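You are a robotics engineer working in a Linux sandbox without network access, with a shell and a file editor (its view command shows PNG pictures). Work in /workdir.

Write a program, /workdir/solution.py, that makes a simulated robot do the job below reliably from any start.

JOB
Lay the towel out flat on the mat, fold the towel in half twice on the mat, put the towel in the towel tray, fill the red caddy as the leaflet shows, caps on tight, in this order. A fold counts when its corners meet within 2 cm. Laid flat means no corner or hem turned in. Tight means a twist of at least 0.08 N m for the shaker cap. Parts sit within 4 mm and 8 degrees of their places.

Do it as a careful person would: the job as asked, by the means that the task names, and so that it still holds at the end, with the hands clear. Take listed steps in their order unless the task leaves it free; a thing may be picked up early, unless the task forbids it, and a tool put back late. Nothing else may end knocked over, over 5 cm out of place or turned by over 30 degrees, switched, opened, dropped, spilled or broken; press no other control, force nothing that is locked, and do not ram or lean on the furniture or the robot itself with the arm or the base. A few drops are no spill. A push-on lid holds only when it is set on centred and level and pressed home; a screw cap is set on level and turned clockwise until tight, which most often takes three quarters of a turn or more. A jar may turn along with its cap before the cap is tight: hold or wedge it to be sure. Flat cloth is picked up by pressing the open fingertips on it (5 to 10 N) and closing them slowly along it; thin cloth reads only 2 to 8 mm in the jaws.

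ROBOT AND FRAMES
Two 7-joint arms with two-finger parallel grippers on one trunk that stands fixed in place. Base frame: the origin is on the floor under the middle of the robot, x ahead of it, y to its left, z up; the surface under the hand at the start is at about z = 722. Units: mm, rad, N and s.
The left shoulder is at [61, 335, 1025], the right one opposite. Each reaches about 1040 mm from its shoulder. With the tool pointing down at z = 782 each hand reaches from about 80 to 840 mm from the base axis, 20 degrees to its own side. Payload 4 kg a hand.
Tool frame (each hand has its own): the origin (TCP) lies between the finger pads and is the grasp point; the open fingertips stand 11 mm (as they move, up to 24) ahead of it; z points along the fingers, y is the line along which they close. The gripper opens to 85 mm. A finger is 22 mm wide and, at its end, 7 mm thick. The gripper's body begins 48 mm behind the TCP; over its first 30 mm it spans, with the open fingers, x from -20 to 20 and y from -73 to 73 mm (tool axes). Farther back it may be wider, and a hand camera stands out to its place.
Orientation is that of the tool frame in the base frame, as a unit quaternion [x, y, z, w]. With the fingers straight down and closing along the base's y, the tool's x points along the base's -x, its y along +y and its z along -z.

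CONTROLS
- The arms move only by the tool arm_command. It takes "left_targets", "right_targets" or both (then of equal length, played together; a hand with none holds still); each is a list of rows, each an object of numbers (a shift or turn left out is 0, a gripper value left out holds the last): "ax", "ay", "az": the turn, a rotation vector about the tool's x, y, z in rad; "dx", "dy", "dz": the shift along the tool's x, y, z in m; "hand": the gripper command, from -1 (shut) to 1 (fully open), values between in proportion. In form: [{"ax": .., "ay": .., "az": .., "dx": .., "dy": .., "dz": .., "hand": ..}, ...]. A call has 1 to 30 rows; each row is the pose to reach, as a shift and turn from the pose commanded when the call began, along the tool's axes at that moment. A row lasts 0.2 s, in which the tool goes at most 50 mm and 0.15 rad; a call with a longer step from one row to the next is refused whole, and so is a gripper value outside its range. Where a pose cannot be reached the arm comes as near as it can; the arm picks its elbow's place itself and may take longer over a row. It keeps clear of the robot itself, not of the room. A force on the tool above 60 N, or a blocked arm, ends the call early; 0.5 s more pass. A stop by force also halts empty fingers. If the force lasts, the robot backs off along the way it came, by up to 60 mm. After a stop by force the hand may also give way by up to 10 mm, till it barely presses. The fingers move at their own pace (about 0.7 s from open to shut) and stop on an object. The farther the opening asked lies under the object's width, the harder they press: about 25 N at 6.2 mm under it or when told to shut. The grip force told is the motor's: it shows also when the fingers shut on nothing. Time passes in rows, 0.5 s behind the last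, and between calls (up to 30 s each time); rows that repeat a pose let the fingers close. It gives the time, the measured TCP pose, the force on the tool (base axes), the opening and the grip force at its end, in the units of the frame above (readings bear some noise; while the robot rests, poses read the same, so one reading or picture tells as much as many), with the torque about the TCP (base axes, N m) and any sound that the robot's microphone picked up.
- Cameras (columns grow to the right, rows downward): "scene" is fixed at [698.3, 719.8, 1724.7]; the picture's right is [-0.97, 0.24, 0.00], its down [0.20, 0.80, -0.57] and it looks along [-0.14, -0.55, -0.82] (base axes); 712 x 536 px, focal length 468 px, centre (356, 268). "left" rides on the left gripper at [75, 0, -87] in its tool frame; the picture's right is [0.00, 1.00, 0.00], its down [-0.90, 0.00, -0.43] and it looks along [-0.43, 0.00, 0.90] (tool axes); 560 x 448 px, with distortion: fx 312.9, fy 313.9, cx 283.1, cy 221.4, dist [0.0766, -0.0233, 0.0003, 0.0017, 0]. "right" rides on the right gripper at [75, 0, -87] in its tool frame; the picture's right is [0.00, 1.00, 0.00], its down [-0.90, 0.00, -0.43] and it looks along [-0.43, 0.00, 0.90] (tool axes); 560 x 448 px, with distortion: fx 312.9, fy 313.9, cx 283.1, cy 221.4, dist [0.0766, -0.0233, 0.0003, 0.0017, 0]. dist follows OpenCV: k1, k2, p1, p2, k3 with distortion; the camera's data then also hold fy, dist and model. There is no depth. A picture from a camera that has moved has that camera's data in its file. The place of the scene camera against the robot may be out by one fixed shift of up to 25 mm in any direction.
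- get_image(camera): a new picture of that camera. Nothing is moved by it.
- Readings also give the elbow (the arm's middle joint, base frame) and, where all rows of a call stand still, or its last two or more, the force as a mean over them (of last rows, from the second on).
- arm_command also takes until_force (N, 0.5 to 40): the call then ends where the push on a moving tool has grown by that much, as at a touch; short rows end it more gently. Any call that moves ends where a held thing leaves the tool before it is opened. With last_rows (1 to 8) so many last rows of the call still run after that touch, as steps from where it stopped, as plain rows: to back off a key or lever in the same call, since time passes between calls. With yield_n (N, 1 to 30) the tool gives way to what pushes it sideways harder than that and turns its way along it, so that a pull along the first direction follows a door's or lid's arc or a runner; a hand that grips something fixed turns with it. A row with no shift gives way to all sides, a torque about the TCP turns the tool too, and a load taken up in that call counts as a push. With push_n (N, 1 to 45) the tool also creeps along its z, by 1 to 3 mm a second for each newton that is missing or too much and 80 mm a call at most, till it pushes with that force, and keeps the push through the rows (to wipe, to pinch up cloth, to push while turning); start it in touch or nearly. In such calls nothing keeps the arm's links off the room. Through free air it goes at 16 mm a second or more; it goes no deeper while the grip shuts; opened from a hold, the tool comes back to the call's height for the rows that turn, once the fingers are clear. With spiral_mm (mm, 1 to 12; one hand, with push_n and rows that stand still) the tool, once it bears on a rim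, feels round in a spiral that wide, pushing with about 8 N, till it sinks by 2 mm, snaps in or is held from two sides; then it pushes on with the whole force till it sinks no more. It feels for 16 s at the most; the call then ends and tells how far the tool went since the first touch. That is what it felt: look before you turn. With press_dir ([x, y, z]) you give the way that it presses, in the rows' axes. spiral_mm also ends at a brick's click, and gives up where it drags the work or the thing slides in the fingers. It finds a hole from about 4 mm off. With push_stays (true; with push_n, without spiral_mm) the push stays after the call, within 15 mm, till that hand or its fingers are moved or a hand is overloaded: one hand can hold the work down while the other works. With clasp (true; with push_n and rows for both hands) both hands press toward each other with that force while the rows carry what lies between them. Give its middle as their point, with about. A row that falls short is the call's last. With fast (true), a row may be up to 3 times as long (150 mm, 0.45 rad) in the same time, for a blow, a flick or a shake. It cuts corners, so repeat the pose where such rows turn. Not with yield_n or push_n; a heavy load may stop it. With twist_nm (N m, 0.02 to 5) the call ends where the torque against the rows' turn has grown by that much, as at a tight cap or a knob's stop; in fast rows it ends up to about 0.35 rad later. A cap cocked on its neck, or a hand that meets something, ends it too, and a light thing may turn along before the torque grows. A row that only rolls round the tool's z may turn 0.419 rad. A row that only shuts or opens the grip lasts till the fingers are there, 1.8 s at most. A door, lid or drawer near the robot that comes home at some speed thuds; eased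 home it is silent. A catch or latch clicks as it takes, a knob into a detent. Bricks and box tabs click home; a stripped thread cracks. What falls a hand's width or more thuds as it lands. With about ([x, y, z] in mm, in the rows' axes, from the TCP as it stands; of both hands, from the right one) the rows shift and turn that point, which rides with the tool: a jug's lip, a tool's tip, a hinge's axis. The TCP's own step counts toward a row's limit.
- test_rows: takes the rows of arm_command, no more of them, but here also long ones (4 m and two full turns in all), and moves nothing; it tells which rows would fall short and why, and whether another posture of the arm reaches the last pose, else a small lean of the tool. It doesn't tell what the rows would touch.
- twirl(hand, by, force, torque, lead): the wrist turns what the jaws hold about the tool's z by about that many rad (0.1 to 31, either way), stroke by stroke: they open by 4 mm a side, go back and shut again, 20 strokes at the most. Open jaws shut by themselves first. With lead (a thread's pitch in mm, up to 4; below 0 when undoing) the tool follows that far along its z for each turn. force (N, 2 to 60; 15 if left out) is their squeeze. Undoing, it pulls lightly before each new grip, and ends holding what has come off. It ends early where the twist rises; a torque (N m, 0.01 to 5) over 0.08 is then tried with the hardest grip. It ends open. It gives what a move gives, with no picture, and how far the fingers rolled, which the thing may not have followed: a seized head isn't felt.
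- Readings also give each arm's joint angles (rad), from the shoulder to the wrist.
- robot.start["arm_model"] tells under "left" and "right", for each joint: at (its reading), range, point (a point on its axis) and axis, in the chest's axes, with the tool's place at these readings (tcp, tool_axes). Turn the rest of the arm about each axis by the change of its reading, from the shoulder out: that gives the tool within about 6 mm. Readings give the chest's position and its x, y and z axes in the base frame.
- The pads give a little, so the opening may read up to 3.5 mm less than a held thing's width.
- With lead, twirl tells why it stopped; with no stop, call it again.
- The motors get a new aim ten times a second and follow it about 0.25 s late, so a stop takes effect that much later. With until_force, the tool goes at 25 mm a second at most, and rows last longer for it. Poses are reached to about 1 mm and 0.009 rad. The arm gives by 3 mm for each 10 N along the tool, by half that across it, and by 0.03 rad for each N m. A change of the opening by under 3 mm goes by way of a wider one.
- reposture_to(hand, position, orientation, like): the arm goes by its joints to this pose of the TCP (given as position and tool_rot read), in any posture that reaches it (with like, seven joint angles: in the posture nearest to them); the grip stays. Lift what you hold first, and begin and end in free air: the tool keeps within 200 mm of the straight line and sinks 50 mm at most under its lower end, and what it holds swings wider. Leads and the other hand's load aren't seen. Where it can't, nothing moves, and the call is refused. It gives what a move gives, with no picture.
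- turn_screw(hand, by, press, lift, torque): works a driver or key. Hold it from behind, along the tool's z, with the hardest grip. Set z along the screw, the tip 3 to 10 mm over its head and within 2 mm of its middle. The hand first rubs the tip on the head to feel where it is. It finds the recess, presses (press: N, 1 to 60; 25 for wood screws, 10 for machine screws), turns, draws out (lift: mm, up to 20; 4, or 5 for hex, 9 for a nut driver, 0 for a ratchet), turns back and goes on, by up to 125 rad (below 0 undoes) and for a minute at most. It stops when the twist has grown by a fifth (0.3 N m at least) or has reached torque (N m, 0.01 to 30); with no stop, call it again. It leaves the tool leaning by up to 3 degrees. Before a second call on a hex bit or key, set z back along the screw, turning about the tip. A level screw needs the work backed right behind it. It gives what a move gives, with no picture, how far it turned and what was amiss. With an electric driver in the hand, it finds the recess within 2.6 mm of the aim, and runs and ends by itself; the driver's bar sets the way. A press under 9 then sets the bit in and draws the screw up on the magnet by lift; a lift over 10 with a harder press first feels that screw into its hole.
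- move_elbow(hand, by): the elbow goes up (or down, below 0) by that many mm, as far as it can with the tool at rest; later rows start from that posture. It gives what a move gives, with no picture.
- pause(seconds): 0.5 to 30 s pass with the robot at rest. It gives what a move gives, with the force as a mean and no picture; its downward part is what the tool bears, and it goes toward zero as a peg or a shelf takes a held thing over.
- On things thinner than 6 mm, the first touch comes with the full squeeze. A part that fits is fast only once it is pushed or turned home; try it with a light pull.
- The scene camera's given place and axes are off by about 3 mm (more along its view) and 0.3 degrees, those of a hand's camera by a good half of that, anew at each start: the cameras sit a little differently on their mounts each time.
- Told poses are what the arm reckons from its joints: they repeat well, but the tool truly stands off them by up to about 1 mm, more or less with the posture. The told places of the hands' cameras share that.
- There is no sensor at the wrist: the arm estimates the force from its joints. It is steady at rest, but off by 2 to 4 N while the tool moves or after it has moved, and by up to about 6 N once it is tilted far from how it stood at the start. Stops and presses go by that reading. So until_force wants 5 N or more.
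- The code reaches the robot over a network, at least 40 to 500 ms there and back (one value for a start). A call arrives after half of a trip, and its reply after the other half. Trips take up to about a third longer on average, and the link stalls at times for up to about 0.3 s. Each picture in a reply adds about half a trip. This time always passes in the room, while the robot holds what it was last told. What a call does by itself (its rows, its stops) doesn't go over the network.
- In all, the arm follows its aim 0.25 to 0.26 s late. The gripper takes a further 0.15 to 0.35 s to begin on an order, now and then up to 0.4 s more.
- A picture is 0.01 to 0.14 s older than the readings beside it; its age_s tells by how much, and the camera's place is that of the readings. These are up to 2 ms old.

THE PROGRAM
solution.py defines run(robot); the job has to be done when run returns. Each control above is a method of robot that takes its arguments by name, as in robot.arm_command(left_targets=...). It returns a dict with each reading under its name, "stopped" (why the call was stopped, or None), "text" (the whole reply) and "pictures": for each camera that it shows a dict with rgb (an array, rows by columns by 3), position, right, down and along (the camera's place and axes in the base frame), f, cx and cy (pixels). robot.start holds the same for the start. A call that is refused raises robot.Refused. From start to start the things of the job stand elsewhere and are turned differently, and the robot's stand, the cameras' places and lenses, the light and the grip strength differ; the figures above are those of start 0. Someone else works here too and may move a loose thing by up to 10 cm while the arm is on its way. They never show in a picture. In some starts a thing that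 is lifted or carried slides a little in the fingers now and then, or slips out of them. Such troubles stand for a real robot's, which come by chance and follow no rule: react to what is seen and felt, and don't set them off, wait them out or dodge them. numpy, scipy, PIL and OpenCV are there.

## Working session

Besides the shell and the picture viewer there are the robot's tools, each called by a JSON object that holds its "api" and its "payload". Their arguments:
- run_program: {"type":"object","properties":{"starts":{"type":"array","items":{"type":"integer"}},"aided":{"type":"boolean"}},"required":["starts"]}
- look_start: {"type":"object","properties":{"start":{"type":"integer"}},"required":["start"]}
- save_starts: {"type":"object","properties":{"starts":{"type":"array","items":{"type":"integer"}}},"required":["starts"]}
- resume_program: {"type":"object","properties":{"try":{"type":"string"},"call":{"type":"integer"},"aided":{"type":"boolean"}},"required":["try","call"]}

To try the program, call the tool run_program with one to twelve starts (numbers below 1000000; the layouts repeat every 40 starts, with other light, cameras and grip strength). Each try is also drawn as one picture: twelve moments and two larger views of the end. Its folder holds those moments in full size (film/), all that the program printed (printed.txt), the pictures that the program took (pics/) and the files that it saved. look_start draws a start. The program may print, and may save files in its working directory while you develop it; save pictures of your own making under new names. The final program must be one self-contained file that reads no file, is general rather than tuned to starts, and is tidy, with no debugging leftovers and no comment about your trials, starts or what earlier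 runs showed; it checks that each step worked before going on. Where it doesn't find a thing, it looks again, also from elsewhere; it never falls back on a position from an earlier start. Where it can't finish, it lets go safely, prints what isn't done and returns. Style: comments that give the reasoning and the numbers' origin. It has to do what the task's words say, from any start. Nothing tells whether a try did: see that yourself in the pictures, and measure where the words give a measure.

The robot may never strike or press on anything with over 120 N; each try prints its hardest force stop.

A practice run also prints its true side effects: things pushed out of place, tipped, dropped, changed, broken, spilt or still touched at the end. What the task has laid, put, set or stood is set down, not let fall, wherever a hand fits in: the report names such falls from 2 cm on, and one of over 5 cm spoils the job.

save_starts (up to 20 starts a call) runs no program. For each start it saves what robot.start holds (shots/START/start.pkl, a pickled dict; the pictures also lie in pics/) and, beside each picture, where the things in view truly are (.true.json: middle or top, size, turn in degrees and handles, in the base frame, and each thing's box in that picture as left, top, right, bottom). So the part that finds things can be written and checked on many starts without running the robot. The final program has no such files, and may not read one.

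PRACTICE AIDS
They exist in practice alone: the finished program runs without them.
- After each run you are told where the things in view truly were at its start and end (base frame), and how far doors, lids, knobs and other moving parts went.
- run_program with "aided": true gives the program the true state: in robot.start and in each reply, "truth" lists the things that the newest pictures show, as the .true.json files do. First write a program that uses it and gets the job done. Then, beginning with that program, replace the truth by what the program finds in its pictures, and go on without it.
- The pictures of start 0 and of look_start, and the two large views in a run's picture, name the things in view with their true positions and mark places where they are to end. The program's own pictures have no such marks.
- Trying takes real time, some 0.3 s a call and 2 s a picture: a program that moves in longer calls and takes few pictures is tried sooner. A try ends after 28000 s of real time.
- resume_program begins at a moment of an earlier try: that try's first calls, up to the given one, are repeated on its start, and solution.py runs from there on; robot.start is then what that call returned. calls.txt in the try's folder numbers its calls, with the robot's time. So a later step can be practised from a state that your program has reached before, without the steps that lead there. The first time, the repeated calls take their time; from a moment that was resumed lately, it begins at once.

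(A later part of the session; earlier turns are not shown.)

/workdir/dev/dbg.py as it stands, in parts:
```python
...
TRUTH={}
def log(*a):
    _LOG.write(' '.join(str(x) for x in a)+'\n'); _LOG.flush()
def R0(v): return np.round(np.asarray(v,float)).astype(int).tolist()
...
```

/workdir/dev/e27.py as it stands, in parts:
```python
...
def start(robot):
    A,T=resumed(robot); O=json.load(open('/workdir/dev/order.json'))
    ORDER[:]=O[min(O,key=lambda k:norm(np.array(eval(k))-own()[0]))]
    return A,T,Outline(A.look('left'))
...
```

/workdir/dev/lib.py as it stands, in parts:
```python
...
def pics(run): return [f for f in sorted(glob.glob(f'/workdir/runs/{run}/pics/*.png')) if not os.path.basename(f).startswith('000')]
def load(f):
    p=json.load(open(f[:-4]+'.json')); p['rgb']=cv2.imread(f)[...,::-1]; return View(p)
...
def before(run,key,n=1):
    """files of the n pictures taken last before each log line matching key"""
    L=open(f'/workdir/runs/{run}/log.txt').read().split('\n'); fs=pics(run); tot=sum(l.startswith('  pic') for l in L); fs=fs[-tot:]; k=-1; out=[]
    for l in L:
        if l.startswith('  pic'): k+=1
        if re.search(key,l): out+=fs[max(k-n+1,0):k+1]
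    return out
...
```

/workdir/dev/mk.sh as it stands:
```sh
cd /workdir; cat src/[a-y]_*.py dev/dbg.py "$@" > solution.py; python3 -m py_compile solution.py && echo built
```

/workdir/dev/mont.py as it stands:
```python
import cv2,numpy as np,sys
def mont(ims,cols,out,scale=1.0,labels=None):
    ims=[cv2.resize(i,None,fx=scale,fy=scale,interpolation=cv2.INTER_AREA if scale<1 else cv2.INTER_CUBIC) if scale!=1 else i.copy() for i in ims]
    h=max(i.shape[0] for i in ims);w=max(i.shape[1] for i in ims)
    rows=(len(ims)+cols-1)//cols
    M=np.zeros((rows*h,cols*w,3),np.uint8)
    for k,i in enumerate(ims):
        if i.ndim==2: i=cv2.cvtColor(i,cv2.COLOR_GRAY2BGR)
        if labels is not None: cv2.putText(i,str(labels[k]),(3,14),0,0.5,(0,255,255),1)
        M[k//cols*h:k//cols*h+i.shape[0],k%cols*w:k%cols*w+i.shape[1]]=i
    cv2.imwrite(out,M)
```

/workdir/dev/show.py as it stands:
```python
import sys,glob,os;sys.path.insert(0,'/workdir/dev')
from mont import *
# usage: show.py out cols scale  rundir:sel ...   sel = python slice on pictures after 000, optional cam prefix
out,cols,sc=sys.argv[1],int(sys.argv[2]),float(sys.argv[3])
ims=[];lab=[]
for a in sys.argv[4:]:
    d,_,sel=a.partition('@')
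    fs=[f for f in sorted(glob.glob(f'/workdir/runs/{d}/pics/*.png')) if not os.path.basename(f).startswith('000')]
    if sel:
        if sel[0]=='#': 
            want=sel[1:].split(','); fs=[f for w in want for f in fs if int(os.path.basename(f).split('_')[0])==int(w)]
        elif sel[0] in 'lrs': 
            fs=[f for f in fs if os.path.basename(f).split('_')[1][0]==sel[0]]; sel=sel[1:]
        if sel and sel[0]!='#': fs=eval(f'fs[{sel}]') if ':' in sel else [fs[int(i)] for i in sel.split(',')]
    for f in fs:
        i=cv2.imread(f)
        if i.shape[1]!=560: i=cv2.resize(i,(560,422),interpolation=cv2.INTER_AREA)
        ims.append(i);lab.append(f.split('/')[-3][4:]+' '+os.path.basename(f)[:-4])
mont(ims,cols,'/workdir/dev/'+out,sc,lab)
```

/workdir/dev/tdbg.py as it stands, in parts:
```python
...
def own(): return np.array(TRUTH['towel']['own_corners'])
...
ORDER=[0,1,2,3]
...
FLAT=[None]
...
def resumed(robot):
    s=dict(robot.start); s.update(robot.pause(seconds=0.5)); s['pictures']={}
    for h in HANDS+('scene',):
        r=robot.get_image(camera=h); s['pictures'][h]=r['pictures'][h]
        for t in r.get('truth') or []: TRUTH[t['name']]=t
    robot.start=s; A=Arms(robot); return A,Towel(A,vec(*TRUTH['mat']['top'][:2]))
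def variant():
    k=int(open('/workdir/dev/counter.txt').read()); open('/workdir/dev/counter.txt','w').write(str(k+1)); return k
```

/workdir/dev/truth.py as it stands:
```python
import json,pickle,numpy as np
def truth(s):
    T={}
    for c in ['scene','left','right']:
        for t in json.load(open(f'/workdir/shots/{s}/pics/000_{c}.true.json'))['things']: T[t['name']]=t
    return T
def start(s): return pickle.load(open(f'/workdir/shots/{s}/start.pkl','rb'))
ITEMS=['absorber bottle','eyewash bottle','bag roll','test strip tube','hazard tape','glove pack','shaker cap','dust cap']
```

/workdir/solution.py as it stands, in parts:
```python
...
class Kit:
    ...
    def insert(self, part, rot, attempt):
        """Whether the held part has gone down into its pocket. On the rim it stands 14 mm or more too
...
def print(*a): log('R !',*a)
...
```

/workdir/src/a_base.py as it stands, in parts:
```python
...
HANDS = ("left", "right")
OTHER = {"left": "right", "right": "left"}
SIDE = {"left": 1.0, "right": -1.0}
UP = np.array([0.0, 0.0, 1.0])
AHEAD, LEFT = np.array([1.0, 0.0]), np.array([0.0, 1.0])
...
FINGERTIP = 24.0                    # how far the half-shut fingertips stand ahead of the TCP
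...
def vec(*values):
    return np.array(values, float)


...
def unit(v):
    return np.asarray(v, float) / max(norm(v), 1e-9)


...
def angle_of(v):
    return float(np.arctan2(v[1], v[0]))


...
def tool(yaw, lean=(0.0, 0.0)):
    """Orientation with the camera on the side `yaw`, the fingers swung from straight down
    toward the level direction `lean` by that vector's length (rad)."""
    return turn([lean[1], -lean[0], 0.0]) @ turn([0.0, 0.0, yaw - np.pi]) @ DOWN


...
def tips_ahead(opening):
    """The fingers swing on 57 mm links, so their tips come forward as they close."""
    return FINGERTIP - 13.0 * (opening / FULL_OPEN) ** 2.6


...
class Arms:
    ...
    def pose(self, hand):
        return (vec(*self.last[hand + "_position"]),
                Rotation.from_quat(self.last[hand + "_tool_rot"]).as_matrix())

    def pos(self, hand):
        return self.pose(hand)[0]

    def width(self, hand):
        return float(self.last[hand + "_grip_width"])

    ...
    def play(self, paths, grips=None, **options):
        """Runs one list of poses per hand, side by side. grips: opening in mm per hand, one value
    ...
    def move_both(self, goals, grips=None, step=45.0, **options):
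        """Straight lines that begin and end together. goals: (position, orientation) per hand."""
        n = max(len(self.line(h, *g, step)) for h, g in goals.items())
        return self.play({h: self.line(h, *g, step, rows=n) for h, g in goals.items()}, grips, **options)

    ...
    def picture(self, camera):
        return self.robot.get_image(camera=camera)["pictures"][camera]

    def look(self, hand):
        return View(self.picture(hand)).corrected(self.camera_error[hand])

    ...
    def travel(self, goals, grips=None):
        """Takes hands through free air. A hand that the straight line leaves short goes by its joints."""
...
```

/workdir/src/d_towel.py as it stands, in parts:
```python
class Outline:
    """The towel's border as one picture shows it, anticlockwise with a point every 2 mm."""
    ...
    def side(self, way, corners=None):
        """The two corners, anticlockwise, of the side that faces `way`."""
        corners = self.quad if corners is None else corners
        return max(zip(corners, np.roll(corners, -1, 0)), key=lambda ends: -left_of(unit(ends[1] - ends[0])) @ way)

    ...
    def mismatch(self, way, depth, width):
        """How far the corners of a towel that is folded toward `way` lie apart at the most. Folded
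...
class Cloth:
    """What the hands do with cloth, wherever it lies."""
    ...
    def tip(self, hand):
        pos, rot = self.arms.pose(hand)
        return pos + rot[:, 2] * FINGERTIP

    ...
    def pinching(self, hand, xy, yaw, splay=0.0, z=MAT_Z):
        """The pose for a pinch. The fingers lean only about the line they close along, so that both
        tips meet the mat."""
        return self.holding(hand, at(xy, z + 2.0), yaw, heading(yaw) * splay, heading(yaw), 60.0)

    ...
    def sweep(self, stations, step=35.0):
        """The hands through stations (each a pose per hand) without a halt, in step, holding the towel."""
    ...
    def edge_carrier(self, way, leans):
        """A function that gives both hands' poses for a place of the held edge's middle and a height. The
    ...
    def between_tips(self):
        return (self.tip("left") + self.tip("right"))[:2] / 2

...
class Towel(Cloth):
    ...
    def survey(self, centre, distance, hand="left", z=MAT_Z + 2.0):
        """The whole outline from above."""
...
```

View /workdir/dev/a.png

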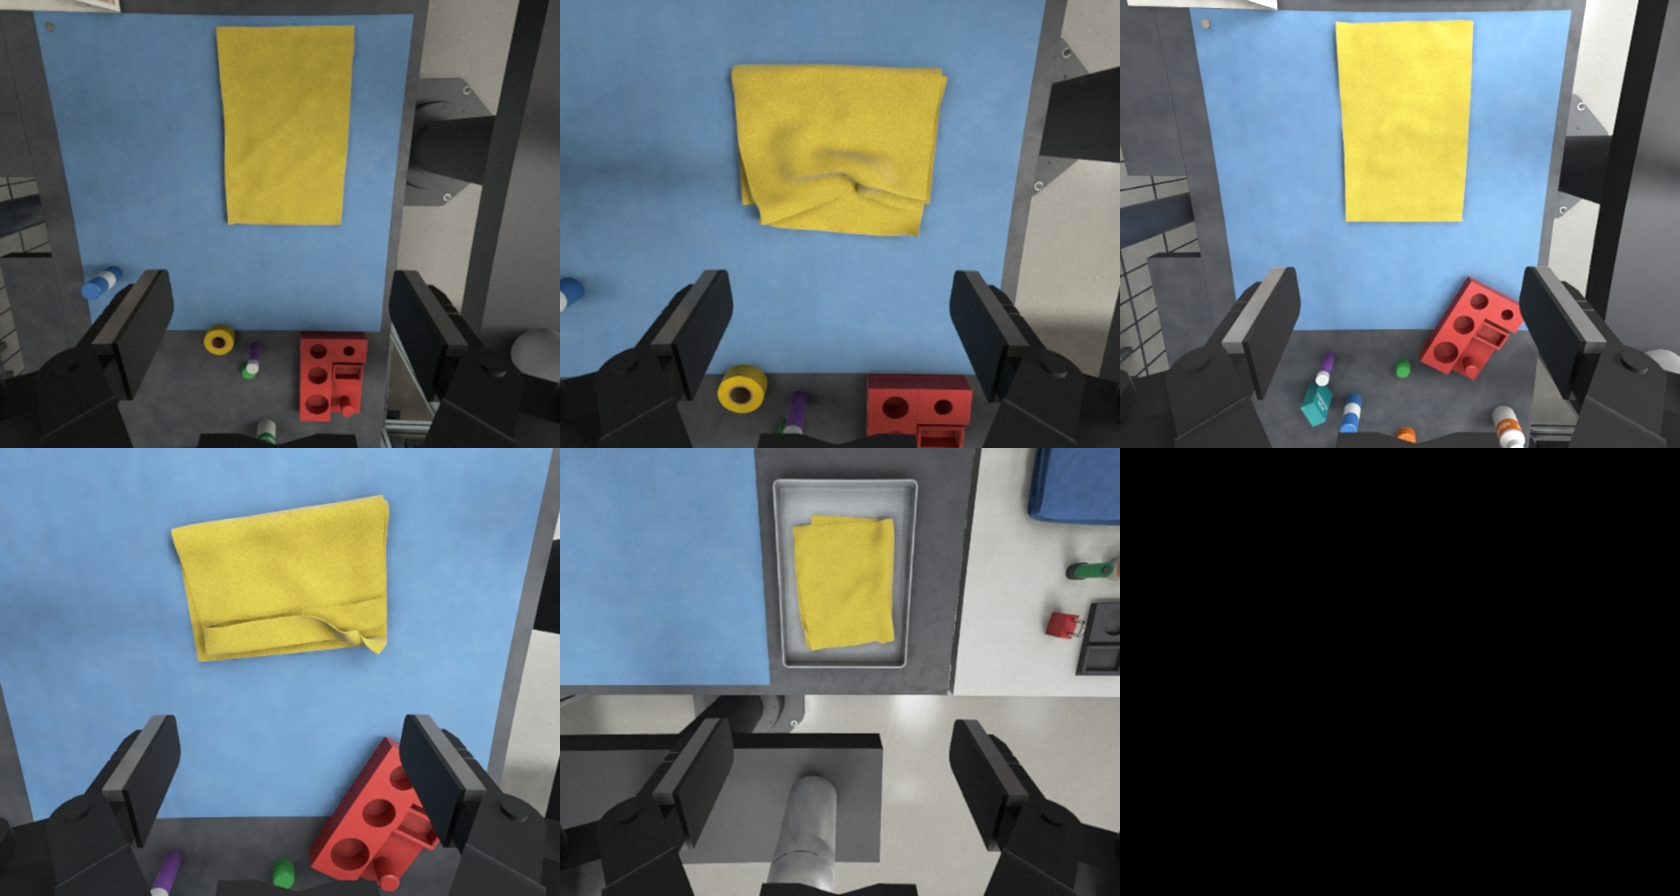

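```bash
cd /workdir; for r in 063_start0 067_start0; do echo == $r; awk '/^def body/{p=1} p' runs/$r/solution.py | tail -22 | cut -c1-250; done; echo; grep '^R' runs/073_start11/log.txt | tail -8; grep -n -A32 'def fold_second' dev/src_before_sled/d_towel.py | cut -c1-170
```

```text
== 063_start0
def body(robot):
    A,T=resumed(robot); o=Outline(A.look('left')); k=variant()
    for j,dy in enumerate((0,-85,85)):
        op,off=VAR[k%len(VAR)]
        try: log('R',op,off,dy,bench(A,T,o,op,off,dy))
        except Setback as e: log('R',e)
== 067_start0
def body(robot):
    A,T=resumed(robot); o=Outline(A.look('left')); k=variant()
    for j,dy in enumerate((0,-85,85)):
        op,off=VAR[k%len(VAR)]
        try: log('R',op,off,dy,bench(A,T,o,op,off,dy))
        except Setback as e: log('R',e)

R seen 380 [199, 199, 296, 297] pairs [5, 2] [4, -1]
R mis 2 [199, 296]
R w left 4.4
R w right 3.7
R seen 330 [207, 198, 152, 149] 35 [[-7,-23],[1,3],[3,11],[2,9]] dz 4 top 36
R mis 13 [148, 200]
R seen 330 [204, 195, 148, 153] 34 [[-6,-22],[-2,0],[4,10],[4,12]] dz 2 top 34
R mis 11 [148, 200]
489:    def fold_second(self, once, tolerance):
490-        """Along y, so that all four corners end at the near right. Returns the outline."""
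491-        end = vec(max(once.middle[0], 490.0), self.mat[1] - 45.0)
492-        # The hands work one behind the other, 145 mm apart, so they splay.
493-        self.lift_middle(once, -AHEAD, 60.0, 26.0, 0.22, 9.0, LEFT * self.shift)
494-        self.lay_leftward(end, 120.0, 75.0)
495-        twice = self.survey(end - LEFT * 45.0, 330.0)
496-        if twice.mismatch(LEFT, 148.0, 200.0) > tolerance:
497-            raise Setback("the corners don't meet after the second fold")
498-        return twice
499-
500-    # Into the tray.
501-
502-    def take_fold(self, folded, band):
503-        """Both hands take the second fold, where all layers are joined. The inner fingers pin the towel
504-        `band` mm from it. The outer ones, set a little lower, scoop the fold up against them."""
505-        far, near = folded.side(LEFT)
506-        along, opening = unit(far - near), band + 14.0
507-        inside = -left_of(along)
508-        self.pinch({h: self.holding(h, at(corner + along * SIDE[h] * 16.0 + inside * (band - opening / 2), MAT_Z + 4.5),
509-                                    angle_of(-along * SIDE[h]), along * SIDE[h] * 0.08 + inside * 0.11, along, 60.0)
510-                    for h, corner in zip(HANDS, (near, far))}, {h: inside for h in HANDS}, opening, 8.0)
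511-        self.settle(HANDS)
512-
513-    def stow(self, folded, tray):
514-        """The towel hangs as it did for the second fold and is laid the same way round, so its layers
515-        end as they were. The tray's rim brushes the lower edge back."""
516-        self.take_fold(folded, self.band)
517-        way = left_of(heading(tray[1]))
518-        self.lay_leftward(tray[0] + way * (75.0 - self.band), 150.0 - self.band, 55.0, TRAY_FLOOR, 15.0)
519-        return self.survey(tray[0], 330.0, "right", TRAY_FLOOR + 4.0)
```

```bash
cd /workdir; grep -n -B1 -A22 '^def bench' runs/067_start0/solution.py | cut -c1-220; grep -n -A24 'def lift_middle' dev/src_before_sled/d_towel.py | cut -c1-170;  grep -n -A16 'def lay_leftward' dev/src_before_sled/d_towel.py | cut -c1-170; python3 dev/call.py 108_start43 '^R m' ; python3 dev/call.py 108_start55 '^R m'; cat dev/call.py
```

```text
1729-VAR=[(60,0.45),(52,0.45),(60,-0.45),(60,0.55)]
1730:def bench(A,T,o,op,off,dy):
1731-    ends={h:np.mean(o.side(-AHEAD*SIDE[h]),0)+LEFT*dy for h in HANDS}
1732-    out={h:unit(ends[h]-ends[OTHER[h]]) for h in HANDS}
1733-    T.pinch({h:T.pinching(h,ends[h]-out[h]*26,angle_of(out[h]),-0.22) for h in HANDS},opening=op,push=9.0,twist=off)
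1734-    res=[[A.width(h) for h in HANDS]]
1735-    if max(res[0])>6:
1736-        J=[h for h in HANDS if A.width(h)>6]
1737-        A.play({h:[A.pose(h)]*7 for h in J},{h:[22,22,22,0,0,0,0] for h in J}); res.append([A.width(h) for h in HANDS])
1738-    if max(res[-1])>6:
1739-        J=[h for h in HANDS if A.width(h)>6]
1740-        A.play({h:[(A.pos(h)+UP*8,A.pose(h)[1]@turn(UP*r)) for r in (0.0,0.3,0.6,0.3,0,-0.3,-0.6,-0.3,0)] for h in J}); res.append([A.width(h) for h in HANDS])
1741-    ws=np.r_[0,0,np.linspace(0,op,5),op]
1742-    A.play({h:[A.pose(h)]*len(ws) for h in HANDS},{h:ws for h in HANDS},push_n=6.0); T.rise(HANDS,45)
1743-    return res
1744-def body(robot):
1745-    A,T=resumed(robot); o=Outline(A.look('left')); k=variant()
1746-    for j,dy in enumerate((0,-85,85)):
1747-        op,off=VAR[k%len(VAR)]
1748-        try: log('R',op,off,dy,bench(A,T,o,op,off,dy))
1749-        except Setback as e: log('R',e)
459:    def lift_middle(self, outline, left, opening, inset, splay, push, shift=0.0):
460-        """Each hand pinches the middle of a side (the left hand that which faces `left`), and the fold
461-        line rises as a ridge. Lifted, the two halves hang side by side and their corners meet by themselves."""
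462-        ends = {h: np.mean(outline.side(left * SIDE[h]), 0) + shift for h in HANDS}
463-        out = {h: unit(ends[h] - ends[OTHER[h]]) for h in HANDS}
464-        self.pinch({h: self.pinching(h, ends[h] - out[h] * inset, angle_of(out[h]), -splay) for h in HANDS},
465-                   opening=opening, push=push)
466-        self.settle(HANDS)
467-
468-    def settle(self, hands):
469-        """Four layers read under 5 mm. Jaws that read over 6 are jammed on a flat patch of the top layer, and the layers in the
470-        ridge under it are loose. A little twist buckles that patch."""
471-        arms = self.arms
472-        jammed = [h for h in hands if arms.width(h) > 6.0]
473-        if jammed:
474-            arms.play({h: [(arms.pos(h) + UP * 3.0, arms.pose(h)[1] @ turn(UP * roll)) for roll in
475-                           (0.1, 0.2, 0.3, 0.18, 0.06, -0.06, -0.18, -0.3, -0.2, -0.1, 0.0)] for h in jammed})
476-
477-    def fold_first(self, flat, tolerance):
478-        """Along x, so that the hems end near the robot. Returns the outline."""
479-        x = max(self.near + 65.0, 390.0)
480-        # A pinch gathers half its opening of each hanging half.
481-        self.lift_middle(flat, LEFT, PINCH_OPENING, 14.0, 0.0, 7.0)
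482-        self.lay_down(vec(x + 175.0, self.lane), AHEAD, 175.0, 75.0)
483-        self.release(AHEAD)
174:    def lay_leftward(self, end, hang, drag, floor=MAT_Z, clear=0.0):
175-        """For hands one behind the other. The left hand is the nearer one: aloft it lies the flatter the
176-        further right it is, to pass under the right arm. Both land leaning back, since a sharp bend at the
177-        fingertips would hold the lower layers back. They then slide off the fold, which falls flat."""
178-        def lean(hand, xy, z):
179-            aloft = np.clip(0.5 - xy[1] / 900.0, 0.55, 1.0) if hand == "left" else 0.2
180-            return vec(0.25 if hand == "left" else -0.12, -aloft if z > 50.0 else -self.back)
181-        arms, widths = self.arms, np.linspace(0.0, 26.0, 4)
182-        self.lay_down(end, LEFT, hang, drag, floor, 8.0, clear, lean)
183-        poses = {h: arms.pose(h) for h in HANDS}
184-        arms.play({h: [(p + UP * 0.3 * w, r) for w in widths] for h, (p, r) in poses.items()}, {h: widths for h in HANDS})
185-        arms.move_both({h: (arms.pos(h) - r[:, 2] * 45.0, r) for h, (_, r) in poses.items()}, step=15.0)
186-        arms.move_both({"left": (arms.pos("left") + vec(-20.0, 60.0, 90.0), poses["left"][1]),
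187-                        "right": (arms.pos("right") + vec(0.0, -40.0, 90.0), tool(0.0))})
188-
189-    def release(self, way, opening=44.0):
190-        """Opens while going on along `way`, so that the rear finger stays put and pushes no layer back."""
(165, 345.6) R m5 pairs [5, 1] [4, 1]
(186, 396.6) R m38 S36 [[3, -25], [-7, -31], [-12, -31]] dz 16
(134, 256.9) R m2 pairs [3, -2] [2, -4]
(155, 305.4) R m30 S57 [[-8, -54], [-9, -8], [-13, -6]] dz 29
(175, 353.1) R m27 S20 [[-6, -12], [9, -16], [7, -15]] dz 12
import sys,re
# call.py run regex : call numbers just before each log line matching regex
run,key=sys.argv[1],sys.argv[2]
calls=[]
for l in open(f'/workdir/runs/{run}/calls.txt'):
    m=re.match(r'\s*(\d+)\D+?([\d.]+) s',l) or re.match(r'\s*(\d+)\s+([\d.]+)',l)
    if m: calls.append((int(m.group(1)),float(m.group(2)),l))
moves=[c for c in calls if 'arm_command' in c[2]]
k=0
for l in open(f'/workdir/runs/{run}/log.txt'):
    m=re.match(r'  \[(\d+)\|',l)
    if m: t=float(m.group(1))
    elif re.search(key,l): print(min(moves,key=lambda c:abs(c[1]-t))[:2],l.strip()[:70])
```

```bash
cd /workdir; grep '^R' runs/098_start11/log.txt | cut -c1-200; awk '/^def body/{p=1} p' runs/098_start11/solution.py | tail -32 | cut -c1-220; python3 - <<'E'
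import sys;sys.path.insert(0,'dev')
from lib import *
fs=pics('098_start11'); print([os.path.basename(f) for f in fs])
fl=sorted(glob.glob('runs/098_start11/film/*.png')); print(fl, cv2.imread(fl[0]).shape)
mont([cv2.imread(f) for f in fs[-6:]],3,'dev/a.png')
E
```

```text
R variant 0
R L tip [476, 15, 724] [[457,-231,1],[461,-233,1],[463,18,2],[461,20,14]] top 28 [7.8, 85.1]
R R tip [474, 14, 729] [[466,-233,1],[470,-235,1],[461,16,2],[456,22,12]] top 29 [7.0, 4.8]
R hung tip [474, 0, 998] [[457,-4,37],[460,-6,7],[462,2,272],[457,8,281]] top 298 [7.0, 4.4]
R laid tip [474, -175, 853] [[442,-48,4],[482,19,1],[462,-173,126],[457,-167,136]] top 157 [7.0, 4.4]
R down tip [477, -45, 735] [[442,-48,4],[482,20,1],[465,-42,8],[460,-36,18]] top 36 [7.0, 4.4]
R end tip [477, -22, 830] [[442,-48,4],[483,20,1],[466,-28,1],[465,-12,1]] top 24 [44.0, 43.7]
R seen 330 [196, 220, 146, 195] 79 [[-22,-31],[19,37],[2,-11],[1,5]] dz 3 top 24
def body(robot):
    A,T=resumed(robot); ORDER[:]=json.load(open('/workdir/runs/073_start11/outl.json'))[-1]['order']; FLAT[0]=own()
    o=Outline(A.look('left')); k=variant(); band,dh,gap=(44.0,2.2,7.0); log('R variant',k)
    far,near=o.side(LEFT); u=unit(far-near); n=-left_of(u)
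    T.check_hold=lambda h:None
    scoop(T,'left',near+u*16,n,angle_of(u),band,dh,10.0,gap); snap(A,'L')
    leans=(vec(0.3,-0.45),vec(-0.22,0.0))
    T.sweep([{'left':T.holding('left',T.tip('left')+UP*7,0.0,leans[0])}])
    scoop(T,'right',far-u*20,n,angle_of(u),band,dh,10.0,gap); snap(A,'R')
    st=T.edge_carrier(LEFT,lambda z:leans); c=T.between_tips(); H=296-band; e=vec(c[0],0.0)
    T.sweep([st(c-LEFT*15,60.0,0.0),st(c-LEFT*80,H-40,0.5),st(e,H+22)],30.0); snap(A,'hung')
    T.sweep([st(e-LEFT*5,H+5),st(e-LEFT*55,H-30),st(e-LEFT*(150+15*k),H-105),st(e-LEFT*(175+30*k),H-125)],25.0); snap(A,'laid'); A.picture('right'); A.picture('scene')
    C=own()[ORDER]; b=C[np.argsort(C[:,2])[:2],:2].mean(0); t=vec(b[0]+16+(norm(T.tip('left')-T.tip('right')))/2,b[1]-band+14); c=T.between_tips()
    T.sweep([st(c+(t-c)*0.45,92.0),st(c+(t-c)*0.8,52.0),st(c+(t-c)*0.95,22.0),st(t,9.0)],20.0); snap(A,'down')
    T.release(LEFT,44.0)
    snap(A,'end'); T.survey(t-LEFT*40,330.0)
['142_left.png', '144_left.png', '145_right.png', '146_scene.png', '147_left.png', '152_left.png', '159_left.png', '161_left.png', '164_left.png', '165_right.png', '166_scene.png', '168_left.png', '171_left.png', '173_left.png']
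['runs/098_start11/film/00_259s.png', 'runs/098_start11/film/01_259s.png', 'runs/098_start11/film/02_262s.png', 'runs/098_start11/film/03_262s.png', 'runs/098_start11/film/04_280s.png', 'runs/098_start11/film/05_280s.png', 'runs/098_start11/film/06_295s.png', 'runs/098_start11/film/07_295s.png', 'runs/098_start11/film/08_297s.png', 'runs/098_start11/film/09_297s.png', 'runs/098_start11/film/10_310s.png', 'runs/098_start11/film/11_310s.png'] (400, 640, 3)
```

View /workdir/dev/a.png

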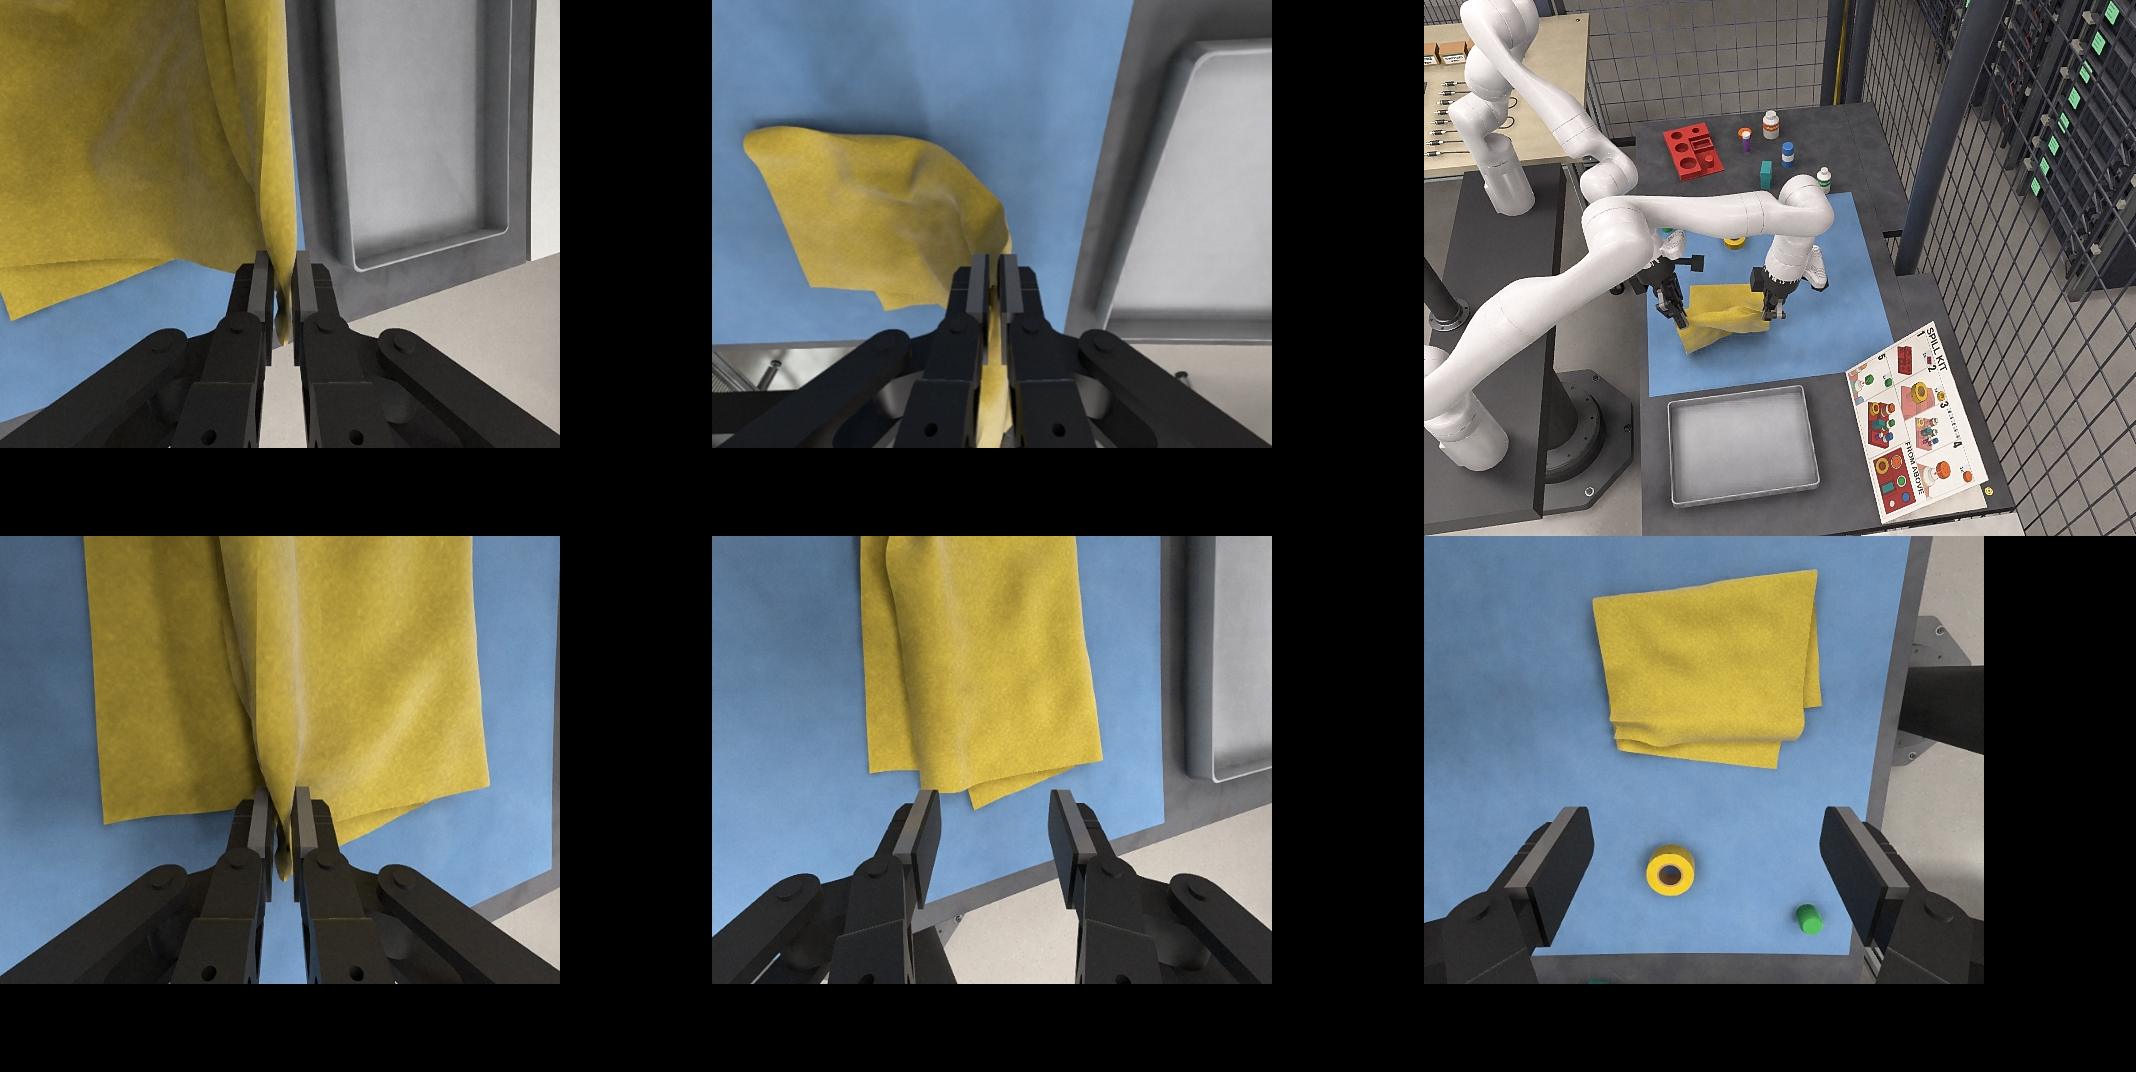

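```bash
cd /workdir; grep -n -A26 'def lay_down' dev/src_before_sled/d_towel.py | cut -c1-170;  grep -n -A16 'def pinch(' dev/src_before_sled/d_towel.py | cut -c1-170; grep -n 'self.shift\b\|self.back\b\|self.band\b' dev/src_before_sled/d_towel.py runs/073_start11/solution.py runs/076_start11/solution.py | grep ' = \|=' | head -8 | cut -c1-200; awk '/^def body/{p=1} p' runs/077_start11/solution.py | tail -22 | cut -c1-220
```

```text
153:    def lay_down(self, end, way, hang, drag, floor=MAT_Z, last=4.0, clear=0.0, lean=None):
154-        """Lifts the held edge till the towel hangs `hang` mm long, and lays it down traveling along `way`,
155-        so that the middle between the fingertips ends at `end`, `last` mm up. The first `drag` mm draw
156-        the lower edge out behind, where it would else curl under. lean(hand, xy, z): how the fingers
157-        lean on the way, if not as they took the towel."""
158-        centre = (self.tip("left") + self.tip("right"))[:2] / 2
159-        half = self.tip("left")[:2] - centre
160-        spin = wrap(angle_of(left_of(way)) - angle_of(half), np.pi)
161-        grasps = {h: yaw_and_lean(self.arms.pose(h)[1]) for h in HANDS}
162-
163-        def station(xy, z, share=1.0):
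164-            spun = turn(UP * spin * share)[:2, :2]
165-            return {h: self.holding(h, at(xy + spun @ half * SIDE[h], floor + z), yaw + spin * share,
166-                                    spun @ (lean(h, xy, z) if lean else own)) for h, (yaw, own) in grasps.items()}
167-        first = end - way * (hang + drag)
168-        self.sweep([station(centre, hang + 35.0 + clear, 0.0)], 30.0)
169-        self.sweep([station((centre + first) / 2, hang + 40.0 + clear, 0.5), station(first, hang + 30.0 + clear)], 30.0)
170-        self.sweep([station(first + way * 10.0, hang + 15.0), station(first + way * 45.0, hang - 25.0),
171-                    station(end - way * 70.0, 45.0), station(end - way * 25.0, last + 10.0)], 25.0)
172-        self.sweep([station(end - way * 12.0, last + 4.0), station(end, last)], 8.0)
173-
174-    def lay_leftward(self, end, hang, drag, floor=MAT_Z, clear=0.0):
175-        """For hands one behind the other. The left hand is the nearer one: aloft it lies the flatter the
176-        further right it is, to pass under the right arm. Both land leaning back, since a sharp bend at the
177-        fingertips would hold the lower layers back. They then slide off the fold, which falls flat."""
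178-        def lean(hand, xy, z):
179-            aloft = np.clip(0.5 - xy[1] / 900.0, 0.55, 1.0) if hand == "left" else 0.2
111:    def pinch(self, poses, shifts=None, opening=PINCH_OPENING, push=7.0):
112-        """Presses open fingertips on the cloth and shuts them slowly. shifts: how a hand moves per mm
113-        that a finger closes."""
114-        arms, widths = self.arms, np.r_[opening, opening, np.linspace(opening, 0.0, 6), 0.0, 0.0]
115-        arms.travel({h: (p - r[:, 2] * 55.0, r) for h, (p, r) in poses.items()}, {h: opening for h in poses})
116-        if not arms.move_both({h: (p + UP * 10.0, r) for h, (p, r) in poses.items()}, step=5.0, until_force=14.0):
117-            raise Setback("the fingers met something hard above the towel")
118-        arms.move_both(poses, step=5.0)
119-        arms.play({h: [(at(p[:2] + (shifts[h] * (opening - w) / 2 if shifts else 0.0), arms.pos(h)[2]), r) for w in widths]
120-                   for h, (p, r) in poses.items()}, {h: widths for h in poses}, push_n=push)
121-        self.check_hold(poses)
122-
123-    def unpinch(self, shifts, slack):
124-        """The pinch backward: pressing on, the fingers spread the gathered cloth again and draw it
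125-        `slack` mm further."""
126-        arms, opening = self.arms, PINCH_OPENING + 4.0
127-        widths = np.r_[0.0, 0.0, 0.0, np.linspace(0.0, opening, 6), opening, opening]
dev/src_before_sled/d_towel.py:180:            return vec(0.25 if hand == "left" else -0.12, -aloft if z > 50.0 else -self.back)
def body(robot):
    A,T=resumed(robot); ORDER[:]=json.load(open('/workdir/runs/073_start11/outl.json'))[-1]['order']; FLAT[0]=own()
    k=variant(); H=116.0
    sgn,th,thr,prof=[(-1,0.0,0.0,1),(1,0.0,0.0,0),(1,0.9,0.5,0),(-1,0.5,0.5,0)][k]
    way=LEFT*sgn; end=vec(560,-165 if sgn<0 else 60)
    def leans(z): return (vec(0.6,-sgn*th if th else -0.3*(z>60)),vec(-0.22,-sgn*thr))
    st=T.edge_carrier(way,leans)
    P=[[(185,H+16),(180,H+6),(90,H-41),(55,45),(25,14+8*th)],[(265,H+16),(255,H+4),(170,H-18),(100,H-42),(55,45),(25,14)]][prof]
    for i,(d,z) in enumerate(P):
        T.sweep([st(end-way*d,z)],25.0)
        if i in (0,2,len(P)-1): snap(A,'z%d'%z)
    T.sweep([st(end,4.0+10*th)],8.0); T.release(way,44.0 if not th else 24.0); snap(A,'end'); log('R',*stack())
```

```bash
cd /workdir; cat > dev/e46.py <<'E'
def snap(A,w,cam='left'):
    A.picture(cam); C=own()[ORDER]; t=(Cloth(A).tip('left')); log('R',w,str(R0(C-t)).replace(', ',','),'top',round(TRUTH['towel']['top_z']-t[2]),[A.width(h) for h in HANDS])
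def gather(T,poses,op,end,push,approach=55.0):
    A=T.arms; n=int(np.ceil((op-end)/10))+1; ws=np.r_[op,op,op,np.linspace(op,end,n),end,end]
    def P(h,w,up=0.0): p,r=poses[h]; return p+r[:,2]*(FINGERTIP-tips_ahead(w))+UP*up,r
    if approach: A.travel({h:P(h,op,approach) for h in poses},{h:op for h in poses})
    A.move_both({h:P(h,op,6.0) for h in poses},{h:op for h in poses},step=8.0)
    A.move_both({h:P(h,op) for h in poses},step=4.0)
    A.play({h:[P(h,w) for w in ws] for h in poses},{h:ws for h in poses},push_n=push)
def begin(robot):
    A,T=resumed(robot); C=own(); right=sorted(np.argsort(C[:,1])[:2],key=lambda i:-C[i,2]); 
    f={259:'073_start11',346:'108_start43',257:'108_start55'}; t=robot.start['time']; run=f[min(f,key=lambda k:abs(k-t+(1.5 if k==259 else 1.5)))]
    if abs(T.mat[0]-650)<9: run='073_start11'
    elif t<300: run='108_start55'
    ORDER[:]=[d for d in json.load(open('/workdir/runs/%s/outl.json'%run)) if d['distance']==380][-1]['order']; FLAT[0]=own()
    return A,T,Outline(A.look('left'))
def lay(T,end,hang,back=0.7,drag=75.0):
    A=T.arms
    def leans(z): return (vec(0.25,-0.55 if z>50 else -back),vec(-0.12,-0.2 if z>50 else -back))
    st=T.edge_carrier(LEFT,leans); c=T.between_tips(); first=end-LEFT*(hang+drag)
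    T.sweep([st(c,55.0,0.0),st(c,hang+35.0,0.0)],30.0); snap(A,'hang')
    T.sweep([st((c+first)/2,hang+40.0,0.5),st(first,hang+22.0)],30.0)
    T.sweep([st(first+LEFT*5,hang+12.0),st(first+LEFT*95,hang-35.0),st(end-LEFT*55,45.0),st(end-LEFT*25,18.0)],25.0)
    T.sweep([st(end-LEFT*12,12.0),st(end,8.0)],8.0); snap(A,'down')
    ws=np.linspace(0,26,4); P={h:A.pose(h) for h in HANDS}
    A.play({h:[(p+UP*0.3*w,r) for w in ws] for h,(p,r) in P.items()},{h:ws for h in HANDS})
    A.move_both({h:(A.pos(h)-r[:,2]*55.0,r) for h,(_,r) in P.items()},step=15.0)
    A.move_both({'left':(A.pos('left')+vec(-20,60,90),P['left'][1]),'right':(A.pos('right')+vec(0,-40,90),tool(0.0))})
def body(robot):
    A,T,o=begin(robot); k=variant(); op,op2,shift=[(84,0,-6),(70,60,-6),(56,0,-6),(84,0,0)][k]; log('R variant',k,op,op2,shift)
    ends={h:np.mean(o.side(-AHEAD*SIDE[h]),0)+LEFT*shift for h in HANDS}; out={h:unit(ends[h]-ends[OTHER[h]]) for h in HANDS}
    poses={h:T.pinching(h,ends[h]-out[h]*22,angle_of(out[h]),-0.18) for h in HANDS}
    if op2: gather(T,poses,op,24.0,9.0); A.move_both({h:(A.pos(h)+UP*8,A.pose(h)[1]) for h in HANDS},step=8.0); gather(T,poses,op2,0.0,9.0,0.0)
    else: gather(T,poses,op,0.0,9.0)
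    snap(A,'pinch'); hang=148-(op+max(op2-24,0))/2+2.5
    end=vec(o.middle[0],T.lane+110); lay(T,end,hang)
    T.survey(end-LEFT*45,330.0).mismatch(LEFT,148.0,200.0)
E
echo 0 > dev/counter.txt; bash dev/mk.sh dev/tdbg.py dev/e46.py; python3 - <<'E'
import json
for r in ('073_start11','108_start43','108_start55'):
    print(r,[(d['distance'],d['order']) for d in json.load(open(f'/workdir/runs/{r}/outl.json'))][-5:])
E
```

```text
built
073_start11 [(480.0, [0, 1, 2, 3]), (480.0, [0, 1, 2, 3]), (380.0, [1, 2, 3, 0]), (330.0, [1, 2, 3, 0]), (330.0, [1, 2, 3, 0])]
108_start43 [(430.0, [0, 1, 2, 3]), (480.0, [0, 1, 2, 3]), (480.0, [0, 1, 2, 3]), (380.0, [0, 3, 2, 1]), (330.0, [0, 3, 2, 1])]
108_start55 [(480.0, [0, 1, 2, 3]), (480.0, [0, 1, 2, 3]), (380.0, [1, 2, 3, 0]), (330.0, [1, 2, 3, 0]), (330.0, [1, 2, 3, 0])]
```

{"api": "resume_program", "payload": {"try": "073_start11", "call": 109, "aided": true}}

```text
start 11: the program ran to its end; ended at 322 s after 24 calls; force stops 0; side effects: none; picture: runs/109_start11/film.png
truly, at the start (base frame, mm): towel middle [863.0, 188.0, 739.0], its own corners [[804.0, 228.0, 723.0], [902.0, 251.0, 723.0], [947.0, 176.0, 742.0], [773.0, 44.0, 723.0]], 32% lying open; mat top [650.0, 5.0, 722.0], turned -90.0 degrees; tray top [560.0, -390.0, 724.0], turned -90.0 degrees; spill kit caddy middle [519.0, 466.0, 736.0], turned 103.0 degrees; absorber bottle middle [742.0, 518.0, 757.0], turned -65.0 degrees; eyewash bottle middle [848.0, 284.0, 757.0], turned -98.0 degrees; bag roll middle [770.0, 390.0, 755.0], turned -46.0 degrees; test strip tube middle [666.0, 463.0, 750.0], turned 137.0 degrees; hazard tape middle [600.0, 139.0, 731.0], turned -51.0 degrees; glove pack middle [704.0, 329.0,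 750.0], turned -14.0 degrees; shaker cap middle [668.0, 522.0, 727.0], turned -147.0 degrees; dust cap middle [436.0, 205.0, 732.0], turned -81.0 degrees
truly, at the end (base frame, mm): towel middle [566.0, -33.0, 728.0], its own corners [[461.0, -95.0, 723.0], [464.0, -86.0, 726.0], [518.0, -130.0, 723.0], [521.0, -73.0, 723.0]], 29% lying open; mat top [650.0, 5.0, 722.0], turned -90.0 degrees; tray top [560.0, -390.0, 724.0], turned -90.0 degrees; spill kit caddy middle [519.0, 466.0, 736.0], turned 103.0 degrees; absorber bottle middle [742.0, 518.0, 757.0], turned -65.0 degrees; eyewash bottle middle [848.0, 284.0, 757.0], turned -98.0 degrees; bag roll middle [770.0, 390.0, 755.0], turned -46.0 degrees; test strip tube middle [666.0, 463.0, 750.0], turned 137.0 degrees; hazard tape middle [600.0, 139.0, 731.0], turned -51.0 degrees; glove pack middle [704.0, 329.0, 750.0], turned -14.0 degrees; shaker cap middle [668.0, 522.0, 727.0], turned -147.0 degrees; dust cap middle [436.0, 205.0, 732.0], turned -81.0 degrees; towel tray middle [560.0, -390.0, 735.0], turned -90.0 degrees; lockout padlock middle [490.0, -743.0, 755.0], turned -8.0 degrees
```

```bash
cd /workdir; cat dev/last.sh; d=$(ls -d runs/* | tail -1); echo $d; grep '^R' $d/log.txt | cut -c1-250
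```

```text
cd /workdir; date; d=$(ls runs | tail -1); echo $d; cat runs/$d/log.txt | cut -c1-260 | grep -E "${2:-.}"; python3 dev/show.py a.png 4 ${3:-0.7} $d@$1
runs/109_start11
R variant 0 84 0 -6
R pinch [[-19,-104,-2],[-17,-105,-3],[-21,123,-3],[-27,117,0]] top 30 [11.1, 8.9]
R hang [[-21,-6,-106],[13,-17,-139],[22,51,-139],[-26,7,-122]] top 26 [10.7, 3.7]
R down [[-17,-108,-6],[37,-151,-9],[41,-94,-9],[-19,-117,-9]] top 29 [10.7, 3.7]
R seen 330 [200, 221, 166, 168] 70 [[-27,10],[27,-34],[30,23],[-30,1]] dz 3 top 31
R mis 46 [148, 200]
```

```bash
cd /workdir; python3 - <<'E'
import sys;sys.path.insert(0,'dev')
from lib import *
r='109_start11'
fs=before(r,'^R (pinch|hang|down|seen)',1)
ims=[cv2.imread(f) for f in fs]
ims=[cv2.resize(i[150:448,130:430],None,fx=1.6,fy=1.6,interpolation=cv2.INTER_CUBIC) for i in ims[:3]]+[ims[3]]
mont(ims,4,'dev/a.png',0.85)
E
grep -v '^R\|pic' runs/109_start11/log.txt | cut -c1-200
```

```text
  [268|446] n13 l [477,-96,792]>[479,-96,792] w85.1 F[1,-2,0] r [637,-94,792]>[638,-94,794] w85.1 F[-1,0,-1]  
  [271|451] n7 l [477,-96,743]>[477,-96,743] w85.1 F[2,-4,0] r [637,-94,743]>[637,-93,743] w83.2 F[0,0,0]  
  [273|455] n2 l [477,-96,737]>[477,-96,737] w83.6 F[2,-3,3] r [637,-94,737]>[637,-94,737] w83.2 F[0,0,1]  
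  [283|494] n15 l [475,-96,750]>[478,-98,750] w11.1 F[1,-1,10] r [639,-94,750]>[641,-94,749] w8.9 F[0,-2,9] {'push_n': 9.0} 
  [287|507] n7 l [477,-86,888]>[475,-84,881] w10.7 F[2,-2,-1] r [639,-90,890]>[638,-90,883] w3.7 F[-1,-1,0]  
  [289|515] n4 l [476,-149,875]>[476,-150,875] w10.7 F[1,-1,0] r [638,-156,877]>[639,-156,877] w3.7 F[-1,0,0]  
  [292|525] n12 l [476,13,760]>[476,13,760] w10.7 F[2,-2,-1] r [631,9,762]>[630,8,762] w3.7 F[-2,0,1]  
  [294|530] n4 l [476,38,750]>[475,37,750] w10.7 F[3,-2,-2] r [630,34,753]>[630,35,754] w3.7 F[-2,0,3]  
  [297|537] n4 l [475,37,758]>[475,37,758] w26.3 F[2,-3,-2] r [630,35,762]>[631,34,761] w25.9 F[-2,0,-1]  
  [299|541] n4 l [463,72,799]>[463,72,799] w26.3 F[3,-1,-2] r [619,60,808]>[620,60,808] w25.9 F[-1,0,0]  
  [301|542] n4 l [443,132,889]>[443,132,889] w26.3 F[1,-1,-1] r [620,20,898]>[619,20,898] w25.9 F[0,0,-1]  
  [307|545] n36 l [557,37,955]>[526,61,938] w85.1 F[2,-1,-1] r [430,-468,1080]>[475,-345,1036] w85.1 F[-1,-1,0]  ['left hand out of reach, : row 27 (row 27: joint 5, 7 at its end (1 is at the shoulder
  [308|546] n10 l [557,37,955]>[526,61,938] w85.1 F[2,-2,0]  ['left hand out of reach, : row 1 (row 1: joint 5, 7 at its end (1 is at the shoulder); short by 4.0 mm and 0.122 rad)']
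  reposture left [557, 37, 955] [0.108, 0.553, -0.407, 1.58, 3.081, -0.848, 3.042] > [0.452, 0.646, 0.009, 1.251, -0.175, 1.173, 1.189] True
  [321|552] n4 r [430,-468,1080]>[431,-468,1080] w85.1 F[0,-1,0]  
```

View /workdir/dev/a.png

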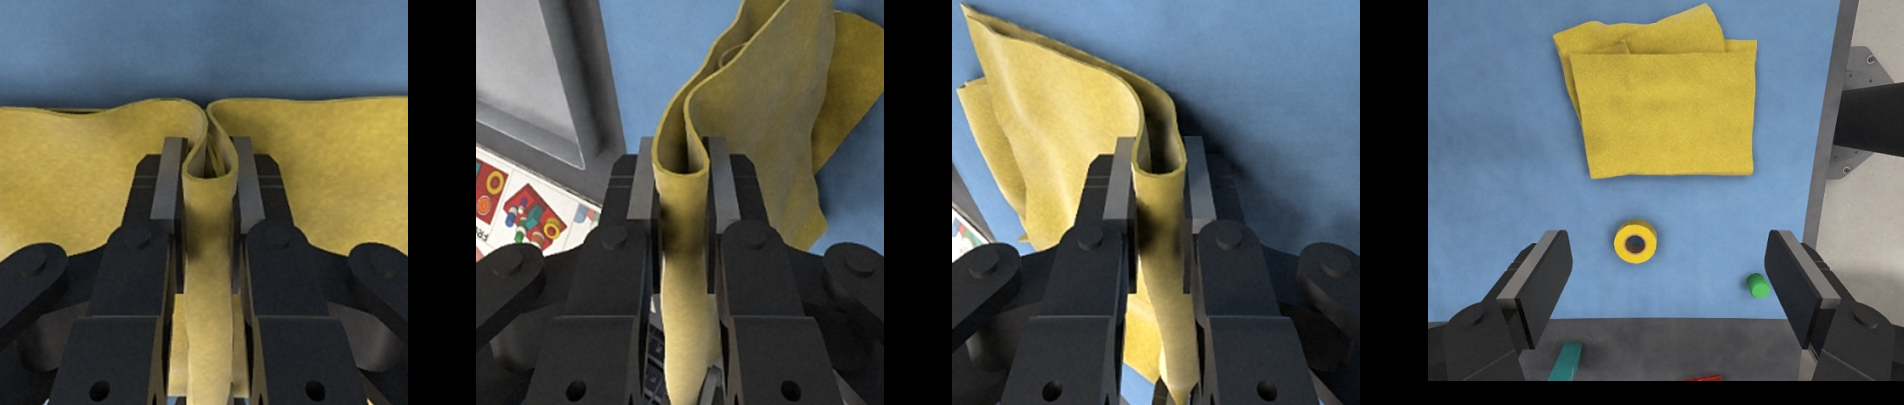

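```bash
cd /workdir; sed -i 's/\[(84,0,-6),(70,60,-6),(56,0,-6),(84,0,0)\]/[(84,0,-6),(80,68,-4),(56,0,-6),(84,0,0)]/' dev/e46.py; bash dev/mk.sh dev/tdbg.py dev/e46.py; cat > dev/lr.sh <<'E'
cd /workdir; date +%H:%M; d=$(ls runs | tail -1); echo $d; grep '^R' runs/$d/log.txt | sed 's/^R //' | cut -c1-${2:-200}
[ -n "$1" ] && python3 - "$d" "$1" <<'P'
import sys;sys.path.insert(0,'dev')
from lib import *
fs=before(sys.argv[1],'^R ('+sys.argv[2]+')',1)
mont([cv2.imread(f) for f in fs],4,'dev/a.png',0.8)
P
E
```

```text
built
```

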